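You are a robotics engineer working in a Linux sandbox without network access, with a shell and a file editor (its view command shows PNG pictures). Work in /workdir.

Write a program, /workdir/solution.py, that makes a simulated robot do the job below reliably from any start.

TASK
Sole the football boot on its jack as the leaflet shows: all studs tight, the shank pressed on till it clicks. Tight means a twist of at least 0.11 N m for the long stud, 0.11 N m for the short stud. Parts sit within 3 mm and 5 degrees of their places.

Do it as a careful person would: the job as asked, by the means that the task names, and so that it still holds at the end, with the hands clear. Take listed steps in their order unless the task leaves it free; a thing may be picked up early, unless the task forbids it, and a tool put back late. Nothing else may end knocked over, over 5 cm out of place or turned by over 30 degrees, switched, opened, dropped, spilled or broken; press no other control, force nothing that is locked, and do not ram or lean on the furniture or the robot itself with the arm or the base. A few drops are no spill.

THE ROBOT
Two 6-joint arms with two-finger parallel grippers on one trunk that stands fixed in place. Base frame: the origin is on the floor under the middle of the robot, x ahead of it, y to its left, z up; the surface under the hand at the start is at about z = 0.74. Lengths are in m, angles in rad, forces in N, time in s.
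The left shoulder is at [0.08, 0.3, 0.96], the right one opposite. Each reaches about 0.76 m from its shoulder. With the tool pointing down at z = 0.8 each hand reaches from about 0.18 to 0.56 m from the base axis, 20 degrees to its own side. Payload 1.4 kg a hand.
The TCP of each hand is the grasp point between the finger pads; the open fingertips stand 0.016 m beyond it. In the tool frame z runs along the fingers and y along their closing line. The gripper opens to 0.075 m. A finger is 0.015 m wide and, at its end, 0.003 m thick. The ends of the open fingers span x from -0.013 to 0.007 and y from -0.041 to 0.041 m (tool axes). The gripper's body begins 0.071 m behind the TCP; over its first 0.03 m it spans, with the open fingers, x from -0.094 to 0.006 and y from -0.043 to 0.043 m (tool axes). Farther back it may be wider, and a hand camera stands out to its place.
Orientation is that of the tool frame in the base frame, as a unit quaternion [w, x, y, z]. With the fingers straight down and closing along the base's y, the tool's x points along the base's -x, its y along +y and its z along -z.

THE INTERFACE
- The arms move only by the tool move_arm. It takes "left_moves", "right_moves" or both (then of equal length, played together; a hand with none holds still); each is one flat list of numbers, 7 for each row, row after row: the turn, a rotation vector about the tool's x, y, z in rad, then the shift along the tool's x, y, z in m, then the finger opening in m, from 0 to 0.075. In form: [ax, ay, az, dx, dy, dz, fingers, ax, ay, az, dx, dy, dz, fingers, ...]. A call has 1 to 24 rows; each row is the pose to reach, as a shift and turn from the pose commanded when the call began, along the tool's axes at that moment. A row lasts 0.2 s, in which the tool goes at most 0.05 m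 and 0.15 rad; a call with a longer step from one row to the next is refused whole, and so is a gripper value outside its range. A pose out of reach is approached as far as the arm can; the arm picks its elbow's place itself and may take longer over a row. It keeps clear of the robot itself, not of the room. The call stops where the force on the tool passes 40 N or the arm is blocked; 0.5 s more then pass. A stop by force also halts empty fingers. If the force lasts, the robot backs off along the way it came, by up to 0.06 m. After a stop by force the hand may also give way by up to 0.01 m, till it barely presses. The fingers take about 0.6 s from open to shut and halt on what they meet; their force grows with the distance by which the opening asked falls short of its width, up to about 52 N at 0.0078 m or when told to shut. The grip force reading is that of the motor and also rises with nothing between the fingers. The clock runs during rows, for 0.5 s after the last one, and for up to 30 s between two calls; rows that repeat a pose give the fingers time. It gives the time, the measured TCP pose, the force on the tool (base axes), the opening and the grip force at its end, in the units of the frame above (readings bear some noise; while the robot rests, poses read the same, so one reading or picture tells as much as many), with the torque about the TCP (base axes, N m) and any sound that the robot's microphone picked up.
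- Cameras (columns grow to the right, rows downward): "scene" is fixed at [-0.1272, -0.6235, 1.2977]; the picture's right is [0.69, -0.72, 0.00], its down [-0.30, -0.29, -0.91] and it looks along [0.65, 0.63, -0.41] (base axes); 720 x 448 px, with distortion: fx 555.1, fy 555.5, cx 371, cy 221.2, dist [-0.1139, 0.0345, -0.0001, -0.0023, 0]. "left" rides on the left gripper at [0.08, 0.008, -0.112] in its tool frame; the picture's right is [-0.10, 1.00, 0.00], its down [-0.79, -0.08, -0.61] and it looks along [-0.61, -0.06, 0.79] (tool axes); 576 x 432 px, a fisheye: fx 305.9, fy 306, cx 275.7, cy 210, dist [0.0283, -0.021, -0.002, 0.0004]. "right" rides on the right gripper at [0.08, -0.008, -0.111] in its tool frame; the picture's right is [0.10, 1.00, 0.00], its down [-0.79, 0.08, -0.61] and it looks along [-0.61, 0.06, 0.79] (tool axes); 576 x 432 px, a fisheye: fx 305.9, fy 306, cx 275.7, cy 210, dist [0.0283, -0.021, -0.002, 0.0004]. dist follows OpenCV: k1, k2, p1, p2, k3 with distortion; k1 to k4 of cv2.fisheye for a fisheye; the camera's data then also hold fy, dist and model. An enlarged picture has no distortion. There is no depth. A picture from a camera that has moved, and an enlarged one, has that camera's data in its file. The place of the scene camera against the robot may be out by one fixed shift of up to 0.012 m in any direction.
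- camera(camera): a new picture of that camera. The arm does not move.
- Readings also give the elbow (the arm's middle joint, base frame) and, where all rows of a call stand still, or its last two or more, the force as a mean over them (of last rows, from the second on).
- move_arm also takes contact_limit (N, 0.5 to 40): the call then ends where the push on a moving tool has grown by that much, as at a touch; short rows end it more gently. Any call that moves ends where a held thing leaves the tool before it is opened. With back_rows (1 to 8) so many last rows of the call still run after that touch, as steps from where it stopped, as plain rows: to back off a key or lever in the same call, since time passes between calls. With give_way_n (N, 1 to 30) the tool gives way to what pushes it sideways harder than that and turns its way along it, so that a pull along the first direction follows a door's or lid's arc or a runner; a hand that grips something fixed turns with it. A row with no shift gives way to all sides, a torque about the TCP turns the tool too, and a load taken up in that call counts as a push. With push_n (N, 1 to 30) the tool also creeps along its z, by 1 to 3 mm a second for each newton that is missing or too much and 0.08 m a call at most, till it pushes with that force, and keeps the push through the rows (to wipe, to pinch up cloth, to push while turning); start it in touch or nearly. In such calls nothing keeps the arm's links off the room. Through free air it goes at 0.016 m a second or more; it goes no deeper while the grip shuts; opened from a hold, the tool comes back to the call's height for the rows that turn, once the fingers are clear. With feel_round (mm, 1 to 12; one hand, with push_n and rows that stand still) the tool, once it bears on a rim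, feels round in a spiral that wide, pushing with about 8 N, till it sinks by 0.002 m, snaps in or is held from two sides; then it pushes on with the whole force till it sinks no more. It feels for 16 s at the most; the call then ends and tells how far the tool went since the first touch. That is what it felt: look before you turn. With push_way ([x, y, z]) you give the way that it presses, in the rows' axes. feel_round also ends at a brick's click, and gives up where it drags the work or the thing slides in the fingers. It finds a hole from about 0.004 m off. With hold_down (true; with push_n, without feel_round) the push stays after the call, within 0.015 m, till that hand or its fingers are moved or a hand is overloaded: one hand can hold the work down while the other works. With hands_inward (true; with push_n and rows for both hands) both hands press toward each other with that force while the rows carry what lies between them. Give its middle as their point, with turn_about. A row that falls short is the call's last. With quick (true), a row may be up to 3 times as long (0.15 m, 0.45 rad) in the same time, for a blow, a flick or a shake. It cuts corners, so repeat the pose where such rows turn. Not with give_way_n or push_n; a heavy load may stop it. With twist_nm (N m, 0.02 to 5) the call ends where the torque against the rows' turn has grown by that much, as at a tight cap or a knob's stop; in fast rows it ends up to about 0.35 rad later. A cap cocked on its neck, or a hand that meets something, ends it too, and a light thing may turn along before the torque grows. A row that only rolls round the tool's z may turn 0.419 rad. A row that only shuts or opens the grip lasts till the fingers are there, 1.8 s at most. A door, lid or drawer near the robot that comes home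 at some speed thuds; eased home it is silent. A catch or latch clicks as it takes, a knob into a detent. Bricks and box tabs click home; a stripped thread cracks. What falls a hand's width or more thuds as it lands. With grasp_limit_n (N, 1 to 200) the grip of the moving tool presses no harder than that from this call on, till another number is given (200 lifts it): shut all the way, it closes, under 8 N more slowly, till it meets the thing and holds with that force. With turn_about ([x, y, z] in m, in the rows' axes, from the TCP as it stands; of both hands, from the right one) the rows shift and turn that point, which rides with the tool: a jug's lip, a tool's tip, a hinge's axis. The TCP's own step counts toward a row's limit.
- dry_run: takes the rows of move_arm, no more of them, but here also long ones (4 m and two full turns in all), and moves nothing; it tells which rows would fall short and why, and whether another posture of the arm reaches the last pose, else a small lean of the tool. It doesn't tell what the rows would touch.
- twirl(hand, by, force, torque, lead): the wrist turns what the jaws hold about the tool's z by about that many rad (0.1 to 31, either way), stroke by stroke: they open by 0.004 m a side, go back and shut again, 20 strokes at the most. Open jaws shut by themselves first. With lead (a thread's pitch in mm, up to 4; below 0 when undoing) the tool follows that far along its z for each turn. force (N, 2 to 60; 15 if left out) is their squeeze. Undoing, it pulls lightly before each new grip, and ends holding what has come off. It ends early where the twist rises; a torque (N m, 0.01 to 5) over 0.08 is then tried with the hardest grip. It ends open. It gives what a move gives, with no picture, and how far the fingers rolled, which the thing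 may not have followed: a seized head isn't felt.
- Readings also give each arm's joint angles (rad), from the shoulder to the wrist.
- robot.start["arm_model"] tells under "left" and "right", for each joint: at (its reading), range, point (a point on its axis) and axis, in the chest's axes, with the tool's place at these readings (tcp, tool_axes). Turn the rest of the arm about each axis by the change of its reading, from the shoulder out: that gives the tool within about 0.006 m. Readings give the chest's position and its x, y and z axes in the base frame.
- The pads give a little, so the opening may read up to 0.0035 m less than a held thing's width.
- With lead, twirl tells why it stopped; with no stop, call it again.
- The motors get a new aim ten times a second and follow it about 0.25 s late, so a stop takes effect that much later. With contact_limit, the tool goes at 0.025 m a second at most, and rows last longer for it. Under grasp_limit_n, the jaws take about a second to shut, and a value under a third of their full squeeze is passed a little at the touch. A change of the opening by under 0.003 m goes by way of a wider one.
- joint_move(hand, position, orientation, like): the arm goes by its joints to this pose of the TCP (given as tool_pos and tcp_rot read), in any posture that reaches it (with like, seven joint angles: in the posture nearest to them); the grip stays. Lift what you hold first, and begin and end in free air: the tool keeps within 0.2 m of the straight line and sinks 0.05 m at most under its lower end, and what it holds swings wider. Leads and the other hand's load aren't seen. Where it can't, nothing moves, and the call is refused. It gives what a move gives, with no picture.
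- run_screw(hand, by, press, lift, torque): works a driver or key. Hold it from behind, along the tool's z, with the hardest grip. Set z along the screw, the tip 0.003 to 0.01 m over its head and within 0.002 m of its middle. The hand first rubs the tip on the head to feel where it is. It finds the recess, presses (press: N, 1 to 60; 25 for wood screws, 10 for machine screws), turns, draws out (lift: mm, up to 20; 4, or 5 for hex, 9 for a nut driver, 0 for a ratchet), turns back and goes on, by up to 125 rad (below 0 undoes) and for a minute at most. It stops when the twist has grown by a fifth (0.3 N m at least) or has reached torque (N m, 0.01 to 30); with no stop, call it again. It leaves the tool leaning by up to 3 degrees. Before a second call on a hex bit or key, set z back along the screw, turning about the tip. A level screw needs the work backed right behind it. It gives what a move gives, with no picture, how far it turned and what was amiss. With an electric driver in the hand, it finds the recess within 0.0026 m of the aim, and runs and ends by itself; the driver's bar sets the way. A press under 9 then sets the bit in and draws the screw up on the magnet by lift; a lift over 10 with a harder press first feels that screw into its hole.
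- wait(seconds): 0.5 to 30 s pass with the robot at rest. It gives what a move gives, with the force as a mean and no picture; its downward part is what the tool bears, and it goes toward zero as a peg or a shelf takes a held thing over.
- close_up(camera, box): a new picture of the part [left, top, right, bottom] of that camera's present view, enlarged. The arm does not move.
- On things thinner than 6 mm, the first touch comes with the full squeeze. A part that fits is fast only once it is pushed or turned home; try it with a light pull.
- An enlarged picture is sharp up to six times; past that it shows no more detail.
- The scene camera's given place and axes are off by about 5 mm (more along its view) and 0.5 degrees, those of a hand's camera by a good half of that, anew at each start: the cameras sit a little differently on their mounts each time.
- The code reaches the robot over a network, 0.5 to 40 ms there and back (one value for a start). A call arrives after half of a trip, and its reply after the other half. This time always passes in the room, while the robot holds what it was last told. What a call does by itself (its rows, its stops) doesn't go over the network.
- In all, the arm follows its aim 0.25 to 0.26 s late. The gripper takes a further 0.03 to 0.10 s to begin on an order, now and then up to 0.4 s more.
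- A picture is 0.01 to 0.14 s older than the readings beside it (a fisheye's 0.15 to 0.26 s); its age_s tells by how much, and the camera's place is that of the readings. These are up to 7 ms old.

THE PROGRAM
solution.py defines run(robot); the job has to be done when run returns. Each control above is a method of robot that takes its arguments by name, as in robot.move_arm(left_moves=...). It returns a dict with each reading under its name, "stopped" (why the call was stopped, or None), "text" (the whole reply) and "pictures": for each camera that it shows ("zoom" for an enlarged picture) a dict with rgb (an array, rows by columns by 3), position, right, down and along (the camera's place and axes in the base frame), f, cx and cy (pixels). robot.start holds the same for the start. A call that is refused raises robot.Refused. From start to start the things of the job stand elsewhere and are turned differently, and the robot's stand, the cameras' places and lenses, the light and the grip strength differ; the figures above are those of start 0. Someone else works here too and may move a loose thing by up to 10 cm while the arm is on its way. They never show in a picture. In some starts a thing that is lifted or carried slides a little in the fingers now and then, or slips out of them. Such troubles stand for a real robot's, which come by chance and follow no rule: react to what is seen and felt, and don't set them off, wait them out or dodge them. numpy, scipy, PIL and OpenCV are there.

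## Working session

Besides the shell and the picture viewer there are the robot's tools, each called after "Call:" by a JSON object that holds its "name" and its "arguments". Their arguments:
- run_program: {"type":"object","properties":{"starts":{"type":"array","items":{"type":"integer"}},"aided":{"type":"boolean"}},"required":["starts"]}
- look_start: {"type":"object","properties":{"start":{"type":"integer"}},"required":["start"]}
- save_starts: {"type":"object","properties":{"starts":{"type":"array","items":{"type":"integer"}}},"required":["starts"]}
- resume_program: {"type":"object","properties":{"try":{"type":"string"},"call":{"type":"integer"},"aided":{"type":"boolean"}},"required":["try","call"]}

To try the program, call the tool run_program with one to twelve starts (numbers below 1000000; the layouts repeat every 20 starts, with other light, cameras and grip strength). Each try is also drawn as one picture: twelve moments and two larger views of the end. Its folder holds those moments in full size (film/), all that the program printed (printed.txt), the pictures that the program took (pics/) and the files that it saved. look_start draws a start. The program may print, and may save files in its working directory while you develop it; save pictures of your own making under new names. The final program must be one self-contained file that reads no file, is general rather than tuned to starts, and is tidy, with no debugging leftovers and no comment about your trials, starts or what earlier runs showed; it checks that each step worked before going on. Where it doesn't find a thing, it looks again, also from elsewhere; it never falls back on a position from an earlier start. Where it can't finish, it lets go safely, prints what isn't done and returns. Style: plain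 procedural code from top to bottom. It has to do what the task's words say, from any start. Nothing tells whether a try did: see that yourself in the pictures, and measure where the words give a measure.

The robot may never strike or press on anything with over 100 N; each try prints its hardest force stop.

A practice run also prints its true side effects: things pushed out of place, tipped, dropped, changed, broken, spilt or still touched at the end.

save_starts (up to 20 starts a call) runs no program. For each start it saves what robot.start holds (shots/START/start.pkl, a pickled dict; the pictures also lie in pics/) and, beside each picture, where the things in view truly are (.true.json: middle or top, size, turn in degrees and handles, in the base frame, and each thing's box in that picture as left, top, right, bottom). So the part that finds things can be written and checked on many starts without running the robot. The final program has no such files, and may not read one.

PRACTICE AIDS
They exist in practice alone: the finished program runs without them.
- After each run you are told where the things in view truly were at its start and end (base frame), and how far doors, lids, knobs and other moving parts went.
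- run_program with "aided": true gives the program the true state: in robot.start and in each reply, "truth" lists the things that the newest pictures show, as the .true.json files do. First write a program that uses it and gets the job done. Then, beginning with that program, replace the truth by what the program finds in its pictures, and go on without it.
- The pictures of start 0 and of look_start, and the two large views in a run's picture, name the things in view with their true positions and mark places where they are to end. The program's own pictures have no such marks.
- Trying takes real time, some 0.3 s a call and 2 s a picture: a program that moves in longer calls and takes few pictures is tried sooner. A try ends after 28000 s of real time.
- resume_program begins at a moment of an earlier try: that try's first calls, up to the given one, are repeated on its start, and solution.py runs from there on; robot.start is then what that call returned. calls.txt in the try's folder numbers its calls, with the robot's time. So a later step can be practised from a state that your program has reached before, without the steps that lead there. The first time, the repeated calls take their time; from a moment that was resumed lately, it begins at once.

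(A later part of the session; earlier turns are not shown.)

```bash
cd /workdir; cat src/a_core.py src/b_cam.py
```

```text
from itertools import product

import numpy as np
import cv2
from scipy import ndimage as ndi
from scipy.interpolate import CubicSpline
from scipy.spatial.transform import Rotation

HANDS = ("left", "right")
OTHER = {"left": "right", "right": "left"}
SIDE = {"left": 1, "right": -1}
JOINTS = [0, 1, 3, 4, 5, 6]          # the third entry of the readings is no joint
OPEN = 0.075
S = {}                               # robot, newest readings, commands, calibration


class Failed(Exception):
    """A step that could not be done."""


class Slipped(Failed):
    """A carried thing has left the fingers."""


# ---------------------------------------------------------------- poses

def rot(v):
    return cv2.Rodrigues(np.asarray(v, float))[0]


def rotvec(R):
    return Rotation.from_matrix(R).as_rotvec()


def frame(R=np.eye(3), t=(0, 0, 0)):
    T = np.eye(4)
    T[:3, :3], T[:3, 3] = R, t
    return T


def shift(x=0.0, y=0.0, z=0.0):
    return frame(t=(x, y, z))


def spin(degrees):
    return frame(rot([0, 0, np.radians(degrees)]))


def inv(T):
    return frame(T[:3, :3].T, -T[:3, :3].T @ T[:3, 3])


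def apply(T, X):
    return np.asarray(X, float) @ T[:3, :3].T + T[:3, 3]


def unit(v):
    return v / np.maximum(np.linalg.norm(v, axis=-1, keepdims=True), 1e-12)


def heading(T):
    return np.degrees(np.arctan2(T[1, 0], T[0, 0]))


def gap(A, B):
    """Shift and turn that lead from pose A to pose B, in the outer axes."""
    return np.r_[B[:3, 3] - A[:3, 3], rotvec(B[:3, :3] @ A[:3, :3].T)]


def nudge(T, d):
    return frame(rot(d[3:]) @ T[:3, :3], T[:3, 3] + d[:3])


def upright(W, X):
    """Frame at the point X of a thing, with the thing's up and the base's heading."""
    return W @ shift(*X) @ spin(-heading(W))


def leaning(yaw, lean):
    """Tool axes with the fingers down, leaning forward (degrees) towards the heading yaw."""
    return spin(yaw) @ frame(rot([0, -np.radians(lean), 0]) @ np.diag([-1.0, 1.0, -1.0]))


def tool_at(point, yaw, lean):
    return shift(*point) @ leaning(yaw, lean)


CORNER = np.array([0.006, 0, 0.0157])     # the lowest point of the leaning fingers, in the tool's axes
CAMERA = np.array([0.08, 0, -0.1115])


def corner_at(point, yaw, lean):
    return tool_at(point, yaw, lean) @ shift(*-CORNER)


def viewing(point, yaw, elevation, distance):
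    """Tool pose whose camera sees the point from this side and height, clear of the fingers."""
    away = spin(yaw)[:3, :3] @ rot([0, np.radians(elevation), 0]) @ [-distance, 0, 0]
    return tool_at(np.asarray(point) + away, yaw, 70 - elevation) @ shift(*-CAMERA)


# ---------------------------------------------------------------- arm model

def forward(hand, q):
    """Tool pose and Jacobian at these six joint angles."""
    m = S["arm"][hand]
    R, t, axes, points = np.eye(3), np.zeros(3), [], []
    for angle, i in zip(q, JOINTS):
        a, p = np.array(m["axis"][i]), np.array(m["point"][i])
        axes.append(R @ a)
        points.append(R @ p + t)
        turn = rot(a * (angle - m["at"][i]))
        t, R = t + R @ (p - turn @ p), R @ turn
    tcp = R @ m["tcp"] + t
    C = S["chest"][:3, :3]
    J = np.c_[np.cross(axes, tcp - np.array(points)) @ C.T, np.array(axes) @ C.T].T
    return S["chest"] @ frame(R @ np.array(m["tool_axes"]).T, tcp), J


def solve(hand, T, q=None):
    """Joint angles for a pose, and the least room left to a joint's end (below 0: out of reach)."""
    m = S["arm"][hand]
    low, high = np.array(m["range"])[JOINTS].T
    low[2] = 0.35                    # keeps the elbow bent
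    if q is None:
        q = np.array(m["at"])[JOINTS]
        x, y, _ = apply(inv(S["chest"]), T[:3, 3]) - m["point"][0]
        q[0] = np.arctan2(y, x) * m["axis"][0][2]
    weight = np.array([1, 1, 1, 0.3, 0.3, 0.3])
    for _ in range(30):
        here, J = forward(hand, q)
        e, J = gap(here, T) * weight, J * weight[:, None]
        if np.linalg.norm(e) < 1e-4:
            return q, np.minimum(q - low, high - q).min()
        step = J.T @ np.linalg.solve(J @ J.T + 1e-4 * np.eye(6), e)
        q = np.clip(q + step * min(1, 0.4 / np.abs(step).max()), low, high)
    return q, -np.linalg.norm(e)


def room(hand, T):
    return solve(hand, T)[1]


def bearing(hand, point):
    """Heading in degrees from the hand's shoulder to a point."""
    x, y, _ = point - apply(S["chest"], S["arm"][hand]["point"][0])
    return np.degrees(np.arctan2(y, x))


# ---------------------------------------------------------------- readings and moves

def tool(hand):
    w, x, y, z = S["read"][hand + "_tcp_rot"]
    return frame(Rotation.from_quat([x, y, z, w]).as_matrix(), S["read"][hand + "_tool_pos"])


def joints(hand):
    return np.array(S["read"][hand + "_joint angles"])[JOINTS]


def width(hand):
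    return S["read"][hand + "_gripper_width"]


def begin(robot):
    start = robot.start
    S.update(robot=robot, read=start, arm=start["arm_model"], lens={}, mount={}, eye={}, boot={}, empty=list(range(6)))
    S["chest"] = frame(np.array(start["chest axes"]).T, start["chest position"])
    S["aim"] = {hand: tool(hand) for hand in HANDS}
    S["opening"] = {hand: min(width(hand), OPEN) for hand in HANDS}
    for name, picture in start["pictures"].items():
        S["lens"][name] = {k: v for k, v in picture.items() if k != "rgb"}


def play(hand, poses, opening=None, **options):
    """Sends a row for each pose, with one finger opening or one for each. False if the robot ended the move early."""
    openings = np.broadcast_to(S["opening"][hand] if opening is None else opening, len(poses))
    for first in range(0, len(poses), 24):
        base, rows = inv(S["aim"][hand]), []
        for T, opening in zip(poses[first:first + 24], openings[first:]):
            D = base @ T
            rows += [*rotvec(D[:3, :3]), *D[:3, 3], opening]
        S["read"] = S["robot"].move_arm(**{hand + "_moves": [float(v) for v in rows]}, **options)
        carrying = opening == 0 == S["opening"][hand]
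        S["aim"][hand], S["opening"][hand] = T, opening
        trace(hand, options)  # DEV
        if "commanded pose is now the measured one" in S["read"]["text"]:
            S["aim"][hand] = tool(hand)
        if carrying and width(hand) < 0.004:
            raise Slipped(f"a part has slipped out of the {hand} hand")
        if S["read"]["stopped"]:
            return False
    return True


def line(A, B, step=0.035, turn=0.13):
    """Poses from A (left out) to B on a straight way."""
    d = gap(A, B)
    n = int(max(1, np.ceil(np.linalg.norm(d[:3]) / step), np.ceil(np.linalg.norm(d[3:]) / turn)))
    return [nudge(A, d * k / n) for k in range(1, n + 1)]


def go(hand, T, opening=None, step=0.035, rest=1, **options):
    return play(hand, line(S["aim"][hand], T, step) + [T] * rest, opening, **options)


def lift(hand, height, step=0.01, rest=0):
    return go(hand, shift(z=height) @ S["aim"][hand], step=step, rest=rest)


def fingers(hand, opening):
    play(hand, [S["aim"][hand]] * 2, opening)


def pause(seconds=0.5):
    S["read"] = S["robot"].wait(seconds=seconds)


SLACK = np.array([0.024, 0.024, 0.026, 0.026, 0.028, 0.028])     # rad: what takes up a joint's friction and play
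RUN_UP = 0.016


def run_up(hand, T):
    """The step back from above T after which every joint turns as it does on the way down."""
    J = forward(hand, solve(hand, T, joints(hand))[0])[1]
    up = np.linalg.solve(J, [0, 0, RUN_UP, 0, 0, 0])
    back = J @ (np.sign(up) * np.maximum(np.abs(up), SLACK) - up)
    back[2] = max(back[2], 0)
    return back


def come_down(hand, T, back):
    """Comes to the command T from above, by way of the step back, so that the joints' friction always acts alike."""
    way = [nudge(shift(z=RUN_UP * part) @ T, back * part ** 2) for part in (1, 0.8, 0.6, 0.4, 0.2, 0.07, 0, 0, 0, 0)]
    risen = S["aim"][hand].copy()
    risen[2, 3] = max(risen[2, 3], T[2, 3] + 0.7 * RUN_UP)
    first = line(S["aim"][hand], risen) if risen[2, 3] > S["aim"][hand][2, 3] else []
    return play(hand, first + line(risen, way[0]) + way[1:])


def corrected(hand, T):
    """The command that brings the reading to T, if the arm trails it as it does now."""
    return nudge(T, gap(tool(hand), S["aim"][hand]))


def steer(hand, target, within, above=0.0, tries=7):
    """Looks and corrects until the tool stands at target(), the pose that a new picture calls for.

    within is the miss that may remain, level and upright. The tool keeps this far above the pose
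    until it is in line. Returns its step back, or None if it fails.
    """
    back = None
    for attempt in range(tries + 1):
        T = target()
        if T is None:
            return None
        miss = gap(tool(hand), T)
        print("   miss", np.round(miss * 1000, 1))  # DEV
        error = max(np.linalg.norm(miss[:2]) / within[0], abs(miss[2]) / within[1], np.linalg.norm(miss[3:]) / 0.03)
        if back is None:
            back = run_up(hand, T)
        elif error < (1 if attempt < tries - 2 else 1.5):
            return back
        elif np.linalg.norm(miss[:2]) < 0.004:
            above = 0
        if attempt > 1 and np.linalg.norm(miss[:3]) < 0.004:
            T = nudge(tool(hand), 0.65 * miss)
        if attempt < tries and not come_down(hand, corrected(hand, shift(z=above) @ T), back):
            return None
    return None


# ---------------------------------------------------------------- cameras

def project(lens, X):
    """Pixels of points given in the camera's axes."""
    X = np.asarray(X, float)
    if lens.get("model") == "fisheye":
        r = np.maximum(np.linalg.norm(X[..., :2], axis=-1, keepdims=True), 1e-12)
        a, k = np.arctan2(r, X[..., 2:]), lens["dist"]
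        x = X[..., :2] / r * a * np.polyval([k[3], k[2], k[1], k[0], 1], a * a)
    else:
        x = X[..., :2] / np.maximum(X[..., 2:], 1e-6)
        if lens.get("model") == "radial":
            k, r2 = lens["dist"], np.minimum((x * x).sum(-1, keepdims=True), 4)
            x = x * np.polyval([k[4], k[1], k[0], 1], r2)
    return x * [lens["f"], lens.get("fy", lens["f"])] + [lens["cx"], lens["cy"]] - 0.5


def rays(lens, uv):
    """Unit rays in the camera's axes through these pixels."""
    x = (np.asarray(uv, float) + 0.5 - [lens["cx"], lens["cy"]]) / [lens["f"], lens.get("fy", lens["f"])]
    if lens.get("model") != "fisheye":
        return unit(np.concatenate([x, np.ones_like(x[..., :1])], -1))
    r, k = np.linalg.norm(x, axis=-1, keepdims=True), lens["dist"]
    a = r
    for _ in range(8):
        a = r / np.polyval([k[3], k[2], k[1], k[0], 1], a * a)
    return np.concatenate([unit(x) * np.sin(a), np.cos(a)], -1)


def stated_pose(picture):
    U, _, V = np.linalg.svd(np.array([picture["right"], picture["down"], picture["along"]]).T)
    return frame(U @ V, picture["position"])


LIGHT, YELLOW, WARM, RED = range(4)


def develop(picture, camera):
    """Adds the camera's pose and the colour layers that edges are sought in."""
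    r, g, b = cv2.split(picture["rgb"].astype(np.float32))
    layers = [0.3 * r + 0.59 * g + 0.11 * b, np.minimum(r, g) - b, r - b, r - np.maximum(g, b)]
    picture = dict(picture, camera=camera, T=stated_pose(picture),
                   layers=[cv2.GaussianBlur(a, (0, 0), 0.7) for a in layers])
    if camera in S["eye"]:
        picture["tool"] = picture["T"] @ inv(S["mount"][camera])
        picture["T"] = picture["tool"] @ S["eye"][camera]
        picture["width"] = width(camera)
    return picture


def look(camera):
    picture = develop(S["robot"].camera(camera=camera)["pictures"][camera], camera)
    keep(picture)  # DEV
    return picture


def zoom(hand, point, radius):
    """Enlarged picture of the hand's camera round a point."""
    lens = S["lens"][hand]
    X = apply(inv(tool(hand) @ S["eye"][hand]), point)
    half = np.clip(lens["f"] * radius / np.linalg.norm(X), 40, 150)
    u, v = np.clip(project(lens, X), half, np.array(lens["size"]) - half)
    box = [int(round(a)) for a in (u - half, v - half, u + half, v + half)]
    picture = develop(S["robot"].close_up(camera=hand, box=box)["pictures"]["zoom"], hand)
    keep(picture)  # DEV
    return picture


def pixels(picture, X):
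    return project(picture, apply(inv(picture["T"]), X))


def sample(layer, uv):
    return ndi.map_coordinates(layer, [uv[..., 1], uv[..., 0]], order=1, mode="nearest")


def on_level(picture, uv, z):
    """Points at height z that are seen at these pixels."""
    d, eye = rays(picture, uv) @ picture["T"][:3, :3].T, picture["T"][:3, 3]
    return eye + d * ((z - eye[2]) / np.minimum(d[..., 2:], -1e-3))


# ---------------------------------------------------------------- fitting outlines to pictures
# An outline is an array with one row for each edge point: place (3), tangent (3), outward
# direction (3), colour layer, and the sign of that layer's outward change (0: either).

def outline(X, tangent, outward, layer, sign):
    n = len(X)
    return np.c_[X, unit(np.broadcast_to(tangent, (n, 3))), np.broadcast_to(outward, (n, 3)),
                 np.full(n, layer), np.full(n, sign)]


def segment(a, b, n, outward, layer, sign):
    a, b = np.array(a, float), np.array(b, float)
    return outline(np.linspace(a, b, n), b - a, np.array(outward, float), layer, sign)


def arc(centre, radius, towards, span, layer, sign, n=9):
    """The part of a level circle that lies within span degrees of a direction."""
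    a = np.arctan2(towards[1], towards[0]) + np.radians(np.linspace(-span, span, n))
    u = np.c_[np.cos(a), np.sin(a), 0 * a]
    return outline(centre + radius * u, np.cross([0, 0, 1], u), u, layer, sign)


def silhouette(centre, profile, eye, layer, sign, n=24):
    """Outline of an upright, convex turned body; the profile lists (radius, height)."""
    profile = np.asarray(profile)
    view = unit(centre + np.array([0, 0, profile[:, 1].mean()]) - eye)
    across = unit(np.cross(view, [0, 0, 1]))
    a = (np.arange(n)[:, None] + 0.5) * 2 * np.pi / n
    out = np.cos(a) * across + np.sin(a) * np.cross(view, across)
    k = (np.linalg.norm(out[:, :2], axis=1)[:, None] * profile[:, 0] + out[:, 2:] * profile[:, 1]).argmax(1)
    X = centre + np.c_[unit(out[:, :2]) * profile[k, :1], profile[k, 1]]
    return outline(X, np.cross(view, out), out, layer, sign)


def moved(T, O):
    return np.c_[apply(T, O[:, :3]), O[:, 3:6] @ T[:3, :3].T, O[:, 6:9] @ T[:3, :3].T, O[:, 9:]]


def drawn(picture, O):
    """Pixels and outward pixel normals of an outline given in the base frame."""
    at = pixels(picture, O[:, :3])
    t = unit(pixels(picture, O[:, :3] + 1e-4 * O[:, 3:6]) - at)
    n = np.c_[t[:, 1], -t[:, 0]]
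    side = (n * (pixels(picture, O[:, :3] + 1e-4 * O[:, 6:9]) - at)).sum(1)
    return at, n * np.where(side < 0, -1, 1)[:, None]


def find_edges(picture, O, reach, hidden=None):
    """For each point: whether it is in view, whether an edge lies within reach pixels, that edge, its normal."""
    at, n = drawn(picture, O)
    offsets = np.arange(-reach - 1, reach + 1.01, 0.5)
    uv = at[:, None] + n[:, None] * offsets[:, None]
    rows, columns = picture["rgb"].shape[:2]
    in_view = ((uv > 1) & (uv < [columns - 2, rows - 2])).all((1, 2))
    in_view &= apply(inv(picture["T"]), O[:, :3])[:, 2] > 0.01
    if hidden is not None:
        in_view &= sample(hidden, at) == 0
    profile = np.zeros(uv.shape[:2])
    for layer in set(O[:, 9]):
        profile[O[:, 9] == layer] = sample(picture["layers"][int(layer)], uv[O[:, 9] == layer])
    slope = profile[:, 2:] - profile[:, :-2]
    slope = np.where(O[:, 10:] == 0, np.abs(slope), slope * O[:, 10:])
    peak = (slope[:, 1:-1] >= slope[:, 2:]) & (slope[:, 1:-1] > slope[:, :-2])
    score = peak * slope[:, 1:-1] * np.exp(-0.5 * (offsets[2:-2] / reach) ** 2)
    i, j = np.arange(len(O)), score.argmax(1)
    a, b, c = slope[i, j], slope[i, j + 1], slope[i, j + 2]
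    d = offsets[j + 2] + 0.25 * np.clip((a - c) / np.minimum(a - 2 * b + c, -1e-6), -2, 2)
    return in_view, in_view & (score.max(1) > 2), at + n * d[:, None], n


def adjust(found, W, start, slack, tolerance):
    """Least-squares pose from (picture, points, pixels, normals); tolerance is in fisheye pixels."""
    prior = np.diag(1 / np.array(slack) ** 2)
    for _ in range(4):
        rows, misses = [], []
        for picture, X, edge, n in found:
            scale = np.sqrt(picture["f"] / 300)
            at = pixels(picture, apply(W, X))
            g = np.stack([((pixels(picture, apply(W, X + e)) - at) * n).sum(1) * 1e5 for e in np.eye(3) * 1e-5], 1)
            rows.append(np.c_[g, np.cross(X, g)] / scale)
            misses.append(((edge - at) * n).sum(1) / scale)
        A, miss = np.vstack(rows), np.concatenate(misses)
        weighted = A.T / (1 + (miss / tolerance) ** 2)
        H = weighted @ A + prior
        W = W @ nudge(np.eye(4), np.linalg.solve(H, weighted @ miss - prior @ gap(np.eye(4), inv(start) @ W)))
    return W, miss, np.linalg.inv(H)


FREE = (0.02, 0.02, 0.02, 0.1, 0.1, 0.1)
LEVEL = (0.02, 0.02, 0.02, 0.05, 0.05, 0.1)
NEAR = (0.004, 0.004, 0.004, 0.015, 0.015, 0.015)


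def fit(pictures, W, model, reaches=(6, 4, 3, 2, 2), slack=FREE, hide=None):
    """Moves the pose W until the outline model(eye) lies on the pictures' edges.

    slack is how far W may be off, along and about its own axes. Returns the pose, the share of
    the visible points that found their edge, and the pose's covariance in its own axes.
    """
    start = W
    hidden = [hide(p) if hide else None for p in pictures]
    for reach in reaches:
        found, seen = [], 0
        for picture, mask in zip(pictures, hidden):
            O = model(apply(inv(W), picture["T"][:3, 3]))
            in_view, ok, edge, n = find_edges(picture, moved(W, O), np.ceil(reach * np.sqrt(picture["f"] / 300)), mask)
            found.append((picture, O[ok, :3], edge[ok], n[ok]))
            seen += in_view.sum()
        W, miss, spread = adjust(found, W, start, slack, 0.25 * reach)
    return W, (np.abs(miss) < 1).sum() / max(seen, 12), spread


def contrast(picture, O, steps, side, hide=None):
    """How well an outline lies on edges after each of these pixel steps; side is half an edge's breadth."""
    at, n = drawn(picture, O)
    seen = ((at > 0) & (at < picture["rgb"].shape[1::-1])).all(1)
    if hide:
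        seen &= sample(hide(picture), at) == 0
    score = np.zeros(len(steps))
    for layer in set(O[seen, 9]):
        k = seen & (O[:, 9] == layer)
        image, uv = picture["layers"][int(layer)], at[k] + steps[:, None]
        rise = sample(image, uv + side * n[k]) - sample(image, uv - side * n[k])
        score += np.tanh(np.where(O[k, 10] == 0, np.abs(rise), rise * O[k, 10]) / 25).sum(1)
    return score


def slide(picture, W, model, span, hide=None):
    """Shifts W across the line of sight, by up to span fisheye pixels, to where its outline has most contrast."""
    O = moved(W, model(apply(inv(W), picture["T"][:3, 3])))
    grid = np.linspace(-span, span, 25) * picture["f"] / 300
    steps = np.stack(np.meshgrid(grid, grid), -1).reshape(-1, 2)
    step = steps[contrast(picture, O, steps, max(1.5, grid[1] - grid[0]), hide).argmax()]
    middle = O[:, :3].mean(0)
    away = np.linalg.norm(middle - picture["T"][:3, 3])
    return shift(*apply(picture["T"], rays(picture, pixels(picture, middle) + step) * away) - middle) @ W


def seen_from(W, picture):
    """The picture with its camera's pose given in the frame W."""
    return dict(picture, T=inv(W) @ picture["T"], tool=inv(W) @ picture["tool"])


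def fit_points(picture, W, X, uv, slack=FREE):
    """Moves the pose W until its points X are seen at the pixels uv."""
    found = [(picture, X, uv, np.tile(n, (len(X), 1))) for n in np.eye(2)]
    return adjust(found, W, W, slack, 20)[0]


def match_pattern(points, pattern, within):
    """Pairs (pattern index, point index) of the best match of a flat pattern among points."""
    p, m = points[:, 0] + 1j * points[:, 1], pattern[:, 0] + 1j * pattern[:, 1]
    (i, j), (a, b) = np.nonzero(~np.eye(len(p), dtype=bool)), np.triu_indices(len(m), 1)
    factor = (p[j] - p[i])[:, None] / (m[b] - m[a])
    pair, side = np.nonzero(np.abs(np.abs(factor) - 1) < 0.15)
    if not len(pair):
        return np.zeros((2, 0), int)
    placed = p[i[pair], None] + factor[pair, side, None] * (m - m[a[side], None])
    distance = np.abs(placed[:, :, None] - p)
    best = distance[np.minimum(distance.min(2), within).sum(1).argmin()]
    near = np.nonzero(best.min(1) < within)[0]
    return np.array([near, best.argmin(1)[near]])


# ---------------------------------------------------------------- the fingers in their own camera

def finger_outline(opening):
    one = np.vstack([segment((0.006, 0.0027, 0.0135), (0.006, 0.00545, -0.002), 10, (0, 1, 0), LIGHT, 1),
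                     segment((0.00535, 0.0014, 0.0155), (0.00535, 0.0026, 0.0155), 5, (1, 0, 0), LIGHT, 1),
                     segment((0.004, 0.0003, 0.016), (-0.002, 0.0003, 0.016), 5, (0, -1, 0), LIGHT, 1),
                     segment((-0.005, -0.00055, 0.012), (-0.022, -0.00065, -0.01), 10, (0, -1, 0), LIGHT, 1)])
    one[:, 1] += opening / 2
    return np.vstack([one, one * [1, -1, 1, 1, -1, 1, 1, -1, 1, 1, 1]])


def see_fingers(picture):
    """Shift of the open fingers against their stated place in the camera, and how well they were seen."""
    O = finger_outline(picture["width"])
    steps = np.stack(np.meshgrid(np.arange(-20, 21), np.arange(-20, 21)), -1).reshape(-1, 1, 2)
    light = np.log(picture["layers"][LIGHT] + 10)
    away = apply(picture["tool"], [0, 0, 0.016]) - picture["T"][:3, 3]
    guesses = []
    for depth in np.linspace(-0.015, 0.015, 11):
        W = shift(*unit(away) * depth) @ picture["tool"]
        at, n = drawn(picture, moved(W, O))
        rise = sample(light, at + steps + 1.5 * n) - sample(light, at + steps - 1.5 * n)
        score = np.clip(rise, -0.25, 0.25).sum(1)
        across = picture["T"][:3, :2] @ steps[score.argmax(), 0] * np.linalg.norm(away) / picture["f"]
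        guesses.append((score.max(), shift(*across) @ W))
    guess = max(guesses, key=lambda g: g[0])[1]
    W, share, _ = fit([picture], guess, lambda eye: O, (4, 3, 2, 2), (0.01, 0.01, 0.01, 1e-5, 1e-5, 1e-5))
    return (inv(picture["tool"]) @ W)[:3, 3], share


def paint(mask, picture, X, margin):
    """Marks the convex hull of some points in a mask."""
    uv = cv2.convexHull(np.clip(pixels(picture, X), -4000, 4000).round().astype(np.int32))
    cv2.fillConvexPoly(mask, uv, 1)
    cv2.polylines(mask, [uv], True, 1, int(2 * margin * np.sqrt(picture["f"] / 300)))


FINGER = [[(0.006, 0, 0.016), (0.006, 0.003, 0.016), (-0.003, 0, 0.016), (0.006, 0.0065, -0.006),
           (0.006, -0.0005, -0.006), (-0.02, -0.0005, -0.006)],
          [(0.006, 0.0065, -0.006), (0.006, 0, -0.006), (-0.02, -0.0005, -0.006), (0.006, 0.016, -0.04),
           (0.006, 0, -0.04), (-0.046, 0, -0.04), (0.006, 0.021, -0.062), (-0.062, 0, -0.062)]]


def hand_mask(picture):
    """Pixels that the camera's own hand covers."""
    mask = np.zeros(picture["rgb"].shape[:2], np.uint8)
    if "tool" in picture:
        for side in (-1, 1):
            for part in FINGER:
                X = (np.array(part) + [0, picture["width"] / 2, 0]) * [1, side, 1]
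                paint(mask, picture, apply(picture["tool"], X), 3)
        body = [(x, y, z) for x, z in ((-0.09, -0.058), (0.0, -0.062), (0.012, -0.085), (0.0, -0.13))
                for y in np.linspace(-0.055, 0.055, 5)]
        paint(mask, picture, apply(picture["tool"], body), 3)
    return mask


def track(picture, W, model, span=24, slack=FREE, hide=hand_mask, rough=None):
    """Pose of a thing that is expected near W, and the share of its outline that was found.

    rough is the part of the outline that shows from afar and is not mistaken for its neighbour; it is fitted first.
    """
    rough = rough or model
    W, share, _ = fit([picture], slide(picture, W, rough, span, hide), rough, (9, 6, 4, 3, 2), slack, hide)
    W, share2, spread = fit([picture], W, model, (3, 2, 2), slack, hide)
    share = max(share, share2)
    if VERB[0] > 1: print("  track", picture["camera"], model.__name__, ypr(W), round(share, 2), np.round(np.sqrt(np.diag(spread)) * 1000, 1))  # DEV
    return W, share


def plan_view(picture, level, centre, half, step):
    """The picture as seen from above on a level square: colours, which of them are known, and their places."""
    grid = np.arange(-half, half, step)
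    X = np.dstack([*np.meshgrid(centre[0] + grid, centre[1] + grid), np.full((len(grid),) * 2, level)])
    u, v = cv2.split(pixels(picture, X).astype(np.float32))
    clear = (hand_mask(picture) == 0) & (picture["rgb"].max(2) > 3)
    known = cv2.remap(clear.astype(np.uint8), u, v, cv2.INTER_NEAREST) > 0
    known &= apply(inv(picture["T"]), X)[..., 2] > 0.02
    return cv2.remap(picture["rgb"], u, v, cv2.INTER_LINEAR), known, X


def find_shape(picture, coloured, polygon, level, step, centre=None, half=0.4):
    """Level pose at which a flat shape best covers its colour, and a score of up to 1."""
    if centre is None:
        centre = apply(picture["T"], [0, 0, 0.15])
    rgb, known, X = plan_view(picture, level, centre, half, step)
    evidence = (np.where(coloured(rgb), 1, -1) * known).astype(np.float32)
    n = int(np.linalg.norm(polygon, axis=1).max() / step) + 5
    best = (-1, np.eye(4))
    for yaw in range(0, 360, 4):
        inside = np.zeros((2 * n + 1, 2 * n + 1), np.float32)
        cv2.fillPoly(inside, [np.round(16 * (apply(spin(yaw), polygon)[:, :2] / step + n)).astype(np.int32)], 1, shift=4)
        border = cv2.dilate(inside, cv2.getStructuringElement(cv2.MORPH_ELLIPSE, (9, 9))) - inside
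        scores = cv2.filter2D(evidence, -1, inside / inside.sum() - border / border.sum(), borderType=cv2.BORDER_CONSTANT)
        _, score, _, (column, row) = cv2.minMaxLoc(scores)
        if score / 2 > best[0]:
            best = (score / 2, shift(*X[row, column]) @ spin(yaw))
    return best[1], best[0]


def locate(picture, coloured, polygon, model, level, step, least=0.6):
    """Pose of a flat thing that lies anywhere near this height, or None."""
    best = (least, None)
    for z in (0, -0.014, 0.014):
        W, score = find_shape(picture, coloured, polygon, level + z, step)
        if score > 0.3:
            W, share, spread = fit([picture], W, model, (14, 10, 7, 5, 3, 2, 2), LEVEL, hand_mask)
            if VERB[0] or z == 0: print(" locate", model.__name__, ypr(W), round(score, 2), round(share, 2), np.sqrt(np.diag(spread)[:3].max()))  # DEV
            if share > best[0] and np.diag(spread)[:3].max() < 0.003 ** 2:
                best = (share, W)
        if best[0] > 0.93:
            break
    return best[1]


def calibrate(hand):
    """Finds where the hand's camera truly sits against the open fingers; they need a plain ground behind them."""
    best, start = (0, np.zeros(3)), S["aim"][hand]
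    for x, y in ((0, 0), (-0.05, 0.06), (-0.08, -0.05), (-0.1, 0.13), (0, 0.13)):
        if x or y:
            go(hand, shift(x, y * SIDE[hand], 0.03) @ start, OPEN, rest=3)
        picture = look(hand)
        S["lens"][hand]["size"] = picture["rgb"].shape[1::-1]
        S["mount"][hand] = S["eye"][hand] = inv(tool(hand)) @ stated_pose(picture)
        offset, share = see_fingers(develop(picture, hand))
        print("fingers", hand, np.round(offset * 1000, 1), share)  # DEV
        best = max(best, (share, offset), key=lambda b: b[0])
        if share > 0.86:
            break
    if best[0] < 0.7:
        raise Failed(f"the {hand} camera does not see its fingers")
    S["eye"][hand] = shift(*-best[1]) @ S["mount"][hand]
```

```bash
cd /workdir; cat src/c_boot.py src/d_plate.py src/e_holder.py src/f_stud.py src/g_shank.py src/h_way.py
```

```text
# ---------------------------------------------------------------- the boot and its plate
# Both share one frame: x from heel to toe, z up, the origin amid the plate's upper face.

SOCKETS = np.array([[-97.9, 23.35, 0], [-97.9, -16.4, 0], [33.75, 30.05, 0], [33.75, -24.9, 0],
                    [89.55, 21.0, 0], [89.55, -26.8, 0]]) * 1e-3
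SOCKET_PROFILE = np.array([[5.7, -5.7], [5.7, -1.9], [5.3, -0.9], [4.3, -0.5]]) * 1e-3
UP = np.array([0, 0, 1.0])


def socket_outline(eye):
    return np.vstack([part for c in SOCKETS for part in
                      (silhouette(c, SOCKET_PROFILE, eye, YELLOW, -1), arc(c - 0.0006 * UP, 0.00275, eye - c, 170, LIGHT, 1, 18))])


def placed(X, Y):
    """Level pose that brings the points X near the points Y."""
    turn = np.angle(np.vdot((X - X.mean(0)) @ [1, 1j, 0], (Y - Y.mean(0)) @ [1, 1j, 0]), deg=True)
    return shift(*Y.mean(0)) @ spin(turn) @ shift(*-X.mean(0))


def find_sockets(picture, level):
    """Pose of the bare boot from its brass sockets, or None."""
    brass = picture["layers"][YELLOW] > np.maximum(12, 0.24 * picture["rgb"][..., 0])
    _, _, stats, centres = cv2.connectedComponentsWithStats(brass.astype(np.uint8))
    size = 0.0114 * picture["f"] / np.linalg.norm(on_level(picture, centres, level) - picture["T"][:3, 3], axis=1)
    extent = stats[:, 2:4].max(1) / size
    centres = centres[(extent > 0.5) & (extent < 1.8) & (stats[:, 4] > 0.12 * size ** 2) & (size > 6)][:30]
    for z in level + np.array([0, -0.012, 0.012, -0.024, 0.024]):
        points = on_level(picture, centres, z)
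        which, blob = match_pattern(points, SOCKETS, 0.009)
        if len(which) >= 5:
            W = fit_points(picture, placed(SOCKETS[which], points[blob]), SOCKETS[which] - 0.0025 * UP, centres[blob])
            W, share, _ = fit([picture], W, socket_outline, (3, 2, 2), hide=hand_mask)
            if share > 0.4:
                return W
    return None


PLATE_EDGE = np.array([
    (-139.6, 2.8), (-135.8, -11.0), (-125.7, -20.8), (-112.8, -25.6), (-99.4, -27.7), (-86.0, -28.0),
    (-72.5, -26.8), (-59.3, -24.5), (-46.2, -21.6), (-33.0, -19.5), (-20.0, -20.0), (-7.4, -23.5),
    (4.5, -28.9), (16.4, -35.0), (29.1, -40.1), (42.6, -42.6), (56.1, -43.8), (69.4, -45.0),
    (83.1, -44.4), (96.5, -42.5), (109.7, -39.8), (122.6, -35.0), (133.3, -26.8), (138.9, -15.6),
    (139.0, -4.4), (135.1, 6.2), (128.3, 15.8), (118.9, 23.6), (107.8, 30.1), (96.0, 35.4),
    (83.7, 40.0), (71.4, 43.4), (58.6, 45.0), (45.1, 46.2), (32.2, 46.8), (19.2, 45.4),
    (6.2, 42.7), (-7.0, 39.9), (-20.4, 37.9), (-33.8, 36.1), (-47.3, 35.2), (-60.8, 35.1),
    (-74.2, 35.2), (-87.5, 35.3), (-100.7, 34.6), (-113.9, 32.3), (-126.6, 27.2), (-136.3, 16.9)]) * 1e-3
STRIPES = np.array([(54.67, -36.8, 38.6), (61.65, -37.5, 38.0), (68.63, -38.1, 37.3),
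                    (111.48, -32.3, 21.0), (118.45, -29.7, 16.3)]) * 1e-3       # x, and y of both ends
PEGS = np.array([[-51.0, 8.75, 0], [-9.0, 8.75, 0]]) * 1e-3


def ring(corners, n):
    """Points and outward directions along a smooth closed curve through these corners."""
    k = np.arange(len(corners) + 1)
    curve = CubicSpline(k, np.c_[corners, 0 * k[1:]][k % len(corners)], bc_type="periodic")
    at = np.arange(n) * len(corners) / n
    return curve(at), unit(np.cross(curve(at, 1), UP))


def slab(X, out, thickness, rounding, eye, layer, sign):
    """Outline of a flat thing: its upper edge, or the lower one where the side faces the eye."""
    tangent = np.cross(UP, out)
    normal = unit(np.cross(tangent, eye - X))
    normal *= np.sign((normal * out).sum(1))[:, None]
    depth = np.where(((eye - X) * out).sum(1) > 0, thickness - rounding, rounding)
    return outline(X - np.outer(depth, UP) + rounding * (normal - out), tangent, normal, layer, sign)


PLATE_RING = ring(PLATE_EDGE, 160)
STRIPE_EDGES = np.vstack([part for x, low, high in STRIPES for s, end in ((-1, low), (1, high)) for part in (
    segment((x + s * 0.00118, low + 0.002, 1e-4), (x + s * 0.00118, high - 0.002, 1e-4), 10, (s, 0, 0), LIGHT, 1),
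    segment((x - 0.0003, end, 1e-4), (x + 0.0003, end, 1e-4), 2, (0, s, 0), LIGHT, 1))])


def plate_rim(eye):
    return slab(*PLATE_RING, 0.0058, 0.001, eye, YELLOW, -1)


def plate_outline(eye):
    holes = [arc(c - 0.0003 * UP, 0.0067, eye - c, 75, YELLOW, 1) for c in SOCKETS[S["empty"]]]
    return np.vstack([plate_rim(eye), STRIPE_EDGES] + holes)


def sole_outline(eye):
    """The plate on the boot, where the far sides of its holes show as well."""
    holes = [arc(c - 0.0005 * UP, 0.00666, c - eye, 85, LIGHT, 1) for c in SOCKETS[S["empty"]]]
    return np.vstack([plate_outline(eye)] + holes)


def bore_outline(eye):
    """A socket that looks through the plate, about its own middle."""
    return np.vstack([arc(-0.00063 * UP, 0.00277, eye, 100, LIGHT, 1, 16), arc(-0.0008 * UP, 0.0053, -eye, 80, RED, -1, 16)])


def is_yellow(rgb):
    r, g, b = np.moveaxis(rgb.astype(float), -1, 0)
    return (np.minimum(r, g) - b > 0.4 * r + 4) & (g > 0.72 * r)


def find_plate(picture, level):
    """Pose of the plate near this height, or None."""
    return locate(picture, is_yellow, PLATE_RING[0], plate_outline, level, 0.004)


# ---------------------------------------------------------------- the stud holder
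# Its frame lies amid the upper face, x along the long side.

def rounded(length, breadth, radius, n):
    """Points and outward directions round a rectangle with rounded corners."""
    X, out = [], []
    for k in range(4):
        turn = spin(90 * k)[:3, :3]
        a, b = np.array([length, breadth] if k % 2 == 0 else [breadth, length]) / 2 - radius
        side = np.linspace(-b, b, int(n * b / (length + breadth)) + 2)[1:-1]
        arc = np.linspace(0, np.pi / 2, int(2 * n * radius / (length + breadth)) + 2)[1:]
        u = np.vstack([np.tile([1.0, 0, 0], (len(side), 1)), np.c_[np.cos(arc), np.sin(arc), 0 * arc]])
        centres = np.c_[np.full(len(u), a), np.r_[side, np.full(len(arc), b)], np.zeros(len(u))]
        X.append((centres + radius * u) @ turn.T)
        out.append(u @ turn.T)
    return np.vstack(X), np.vstack(out)


HOLDER_RING = rounded(0.15, 0.1, 0.004, 140)
HOLDER_THICK = 0.014
PLACES = np.array([(x, y, 0) for y in (-0.025, 0.025) for x in (-0.05, 0, 0.05)])


def holder_outline(eye):
    return slab(*HOLDER_RING, HOLDER_THICK, 0, eye, WARM, -1)


def is_wood(rgb):
    r, g, b = np.moveaxis(rgb.astype(float), -1, 0)
    return (r - b > 0.3 * r + 4) & (g > 0.5 * r) & (g < 0.85 * r)


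def find_holder(picture, level):
    return locate(picture, is_wood, HOLDER_RING[0], holder_outline, level, 0.004, 0.7)


def studs_on(picture, H):
    """Colour and place of each stud that stands on the holder, or None if the hand hides a place."""
    patch = np.array(list(product((-0.003, 0, 0.003), (-0.003, 0, 0.003), (0.008, 0.011))))
    hidden, studs = hand_mask(picture).astype(float), []
    for X in PLACES:
        uv = pixels(picture, apply(H, X + patch))
        if sample(hidden, uv).mean() > 0.3 or not ((uv > 0) & (uv < hidden.shape[::-1])).all():
            return None
        rgb = np.stack([sample(c, uv) for c in cv2.split(picture["rgb"].astype(np.float32))], 1)
        if np.mean(rgb[:, 1] < 0.45 * rgb[:, 0]) > 0.5:
            studs.append(("red", apply(H, X)))
        elif np.mean(rgb[:, 2] > 0.72 * rgb[:, 0]) > 0.4:
            studs.append(("silver", apply(H, X)))
    return studs


# ---------------------------------------------------------------- the studs
# A stud's frame lies amid its seat, z along its axis; the threaded spigot hangs below.

SPIGOT = 0.006


def find_spigot(picture):
    """The grey spigot before the yellow plate, in a picture whose camera is given in a socket's frame.

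    Returns the level direction across the line of sight, its offset that way, its height, and how clear it is.
    """
    across = unit(np.cross(UP, picture["T"][:3, 3]))
    sides, heights = np.arange(-110, 111) * 1e-4, np.arange(-8, 17) * 2.5e-4
    uv = pixels(picture, sides[:, None] * across + heights[:, None, None] * UP)
    r, b = (sample(picture["rgb"][..., c].astype(float), uv) for c in (0, 2))
    warmth = np.clip((r - b) / (r + 8), 0.1, 0.65)
    inside, flank = ndi.uniform_filter(warmth, (6, 41)), ndi.uniform_filter(warmth, (6, 13))
    score = np.minimum(flank[:, 7:-69], flank[:, 69:-7]) - inside[:, 38:-38]
    row, column = np.unravel_index(score.argmax(), score.shape)
    return across[:2], sides[column + 38], heights[row], score.max()


def spigot_place(pictures):
    """Level offset and height of the spigot's visible part against the socket's bore, or None."""
    across, sides, heights, scores = map(np.array, zip(*map(find_spigot, pictures)))
    print("  spigot", np.round(sides * 1000, 1), np.round(heights * 1000, 1), np.round(scores, 2))  # DEV
    if scores.min() < 0.12:
        return None
    return np.r_[np.linalg.lstsq(across, sides, rcond=None)[0], heights.mean()]


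# ---------------------------------------------------------------- the shank
# Its frame lies amid the upper face, x along the long side.

SHANK_RING = rounded(0.07, 0.022, 0.008, 70)
SHANK_THICK = 0.008
SHANK_HOLES = np.array([[-0.021, 0, 0], [0.021, 0, 0]])


def shank_rim(eye):
    return slab(*SHANK_RING, SHANK_THICK, 0.0005, eye, LIGHT, 1)


def shank_outline(eye):
    return np.vstack([shank_rim(eye)] + [arc(c, 0.003, eye - c, 160, LIGHT, 1, 12) for c in SHANK_HOLES])


def is_dark(rgb):
    light = rgb.max(2)
    return light < 0.6 * np.median(light[light > 3])


def find_shank(picture, level):
    return locate(picture, is_dark, SHANK_RING[0], shank_outline, level, 0.002, 0.7)


# ---------------------------------------------------------------- ways, searches and grips

TABLE = 0.74
HULL = np.array([*product([0.006], (-0.041, 0, 0.041), [0.016]),
                 *product((0.006, -0.04), (-0.045, 0.045), [-0.03]),
                 *product((0.006, -0.044, -0.094), (-0.05, 0, 0.05), (-0.071, -0.1)),
                 *product((-0.01, -0.044, -0.08), (-0.035, 0, 0.035), (-0.14, -0.18, -0.22)),
                 *product((0.05, 0.092), (-0.02, 0.02), (-0.1, -0.13))])


def clearance(hand, T):
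    """How far the hand at this pose stays from the boot and its studs."""
    W = S["boot"].get(hand, S["boot"].get(OTHER[hand]))
    if W is None:
        return 1.0
    X = apply(inv(W) @ T, HULL)
    edge, out = (a[::4, :2] for a in PLATE_RING)
    nearest = np.linalg.norm(X[:, None, :2] - edge, axis=2).argmin(1)
    beside = ((X[:, :2] - edge[nearest]) * out[nearest]).sum(1)
    return np.maximum(beside - 0.008, X[:, 2] - 0.019).min()


def ease(hand, T):
    """How well the arm can work at this pose beside the boot; below 0 it cannot."""
    return min(room(hand, T) - 0.2, 20 * (clearance(hand, T) - 0.012))


def ease_at(hand, T):
    """The same for a grip, which is approached from above."""
    return min(ease(hand, T), ease(hand, shift(z=0.05) @ T))


def travel(hand, T, opening=None, rise=0.0):
    """Rises, then goes to T on the shortest of some ways that keep the hand off the boot."""
    A = shift(z=rise) @ S["aim"][hand]
    need = min(0.03, clearance(hand, A), clearance(hand, T)) - 0.004
    middle = nudge(A, gap(A, T) / 2)
    detours = product((0, -0.05, -0.1, -0.15), (0, 0.06 * SIDE[hand]), (0, 0.04, 0.08, 0.13, 0.18))
    for detour in sorted(detours, key=np.linalg.norm):
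        via = shift(*detour) @ middle
        way = line(A, via) + line(via, T) if any(detour) else line(A, T)
        if min(clearance(hand, P) for P in way) >= need and room(hand, via) > 0:
            first = line(S["aim"][hand], A, 0.02) if rise else []
            if rise or np.abs(gap(A, T)).max() > 1e-4:
                return play(hand, first + way + [T] * 3, opening)
            return True
    raise Failed(f"the {hand} hand finds no way round the boot")


def park(hand, rise=0.0):
    travel(hand, tool_at((0.36, 0.33 * SIDE[hand], 0.97), 0, 25), rise=rise)


def search(hand, find, point):
    """What find(picture) gives: looks at the point first, then round about it and from other sides."""
    around = sorted(product((0, -0.1, 0.1), (0, 0.13, -0.13)), key=np.linalg.norm)
    for turn, (x, y) in [(0, around[0]), (-25, around[0]), (25, around[0])] + [(0, step) for step in around[1:]]:
        spot = np.asarray(point) + [x, y, 0]
        for elevation, distance in ((55, 0.28), (45, 0.27), (36, 0.28), (30, 0.33)):
            T = viewing(spot, bearing(hand, spot) + turn, elevation, distance)
            if ease(hand, T) > 0:
                travel(hand, T, OPEN)
                found = find(look(hand))
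                if found is not None:
                    return found
                break
    return None


def follow(hand, W, model, rough=None, least=0.6, slack=FREE):
    """Pose in a new picture of a thing that was at W, or None if it is there no more."""
    W, share = track(look(hand), W, model, slack=slack, rough=rough)
    return W if share > least else None


def take(hand, W, renew, grip, opening, widths, within):
    """Grips the thing at W and lifts it; grip is the tool's pose in its frame, renew(W) its pose in a new picture.

    Returns the thing's pose in the tool's axes, or None with the hand open above the place.
    """
    seen = [W]

    def target():
        seen.append(renew(seen[-1]))
        return None if seen[-1] is None else seen[-1] @ grip

    travel(hand, shift(z=0.04) @ W @ grip, opening)
    if steer(hand, target, within, above=0.012) is not None:
        G = inv(tool(hand)) @ seen[-1]
        fingers(hand, 0)
        if widths[0] < width(hand) < widths[1]:
            if target() is not None:
                print("  on closing", fmt(inv(G) @ inv(tool(hand)) @ seen[-1]), width(hand))  # DEV
                G = inv(tool(hand)) @ seen[-1]
            lift(hand, 0.045)
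            return G
        fingers(hand, opening)
    lift(hand, 0.04, 0.02)
    return None
```

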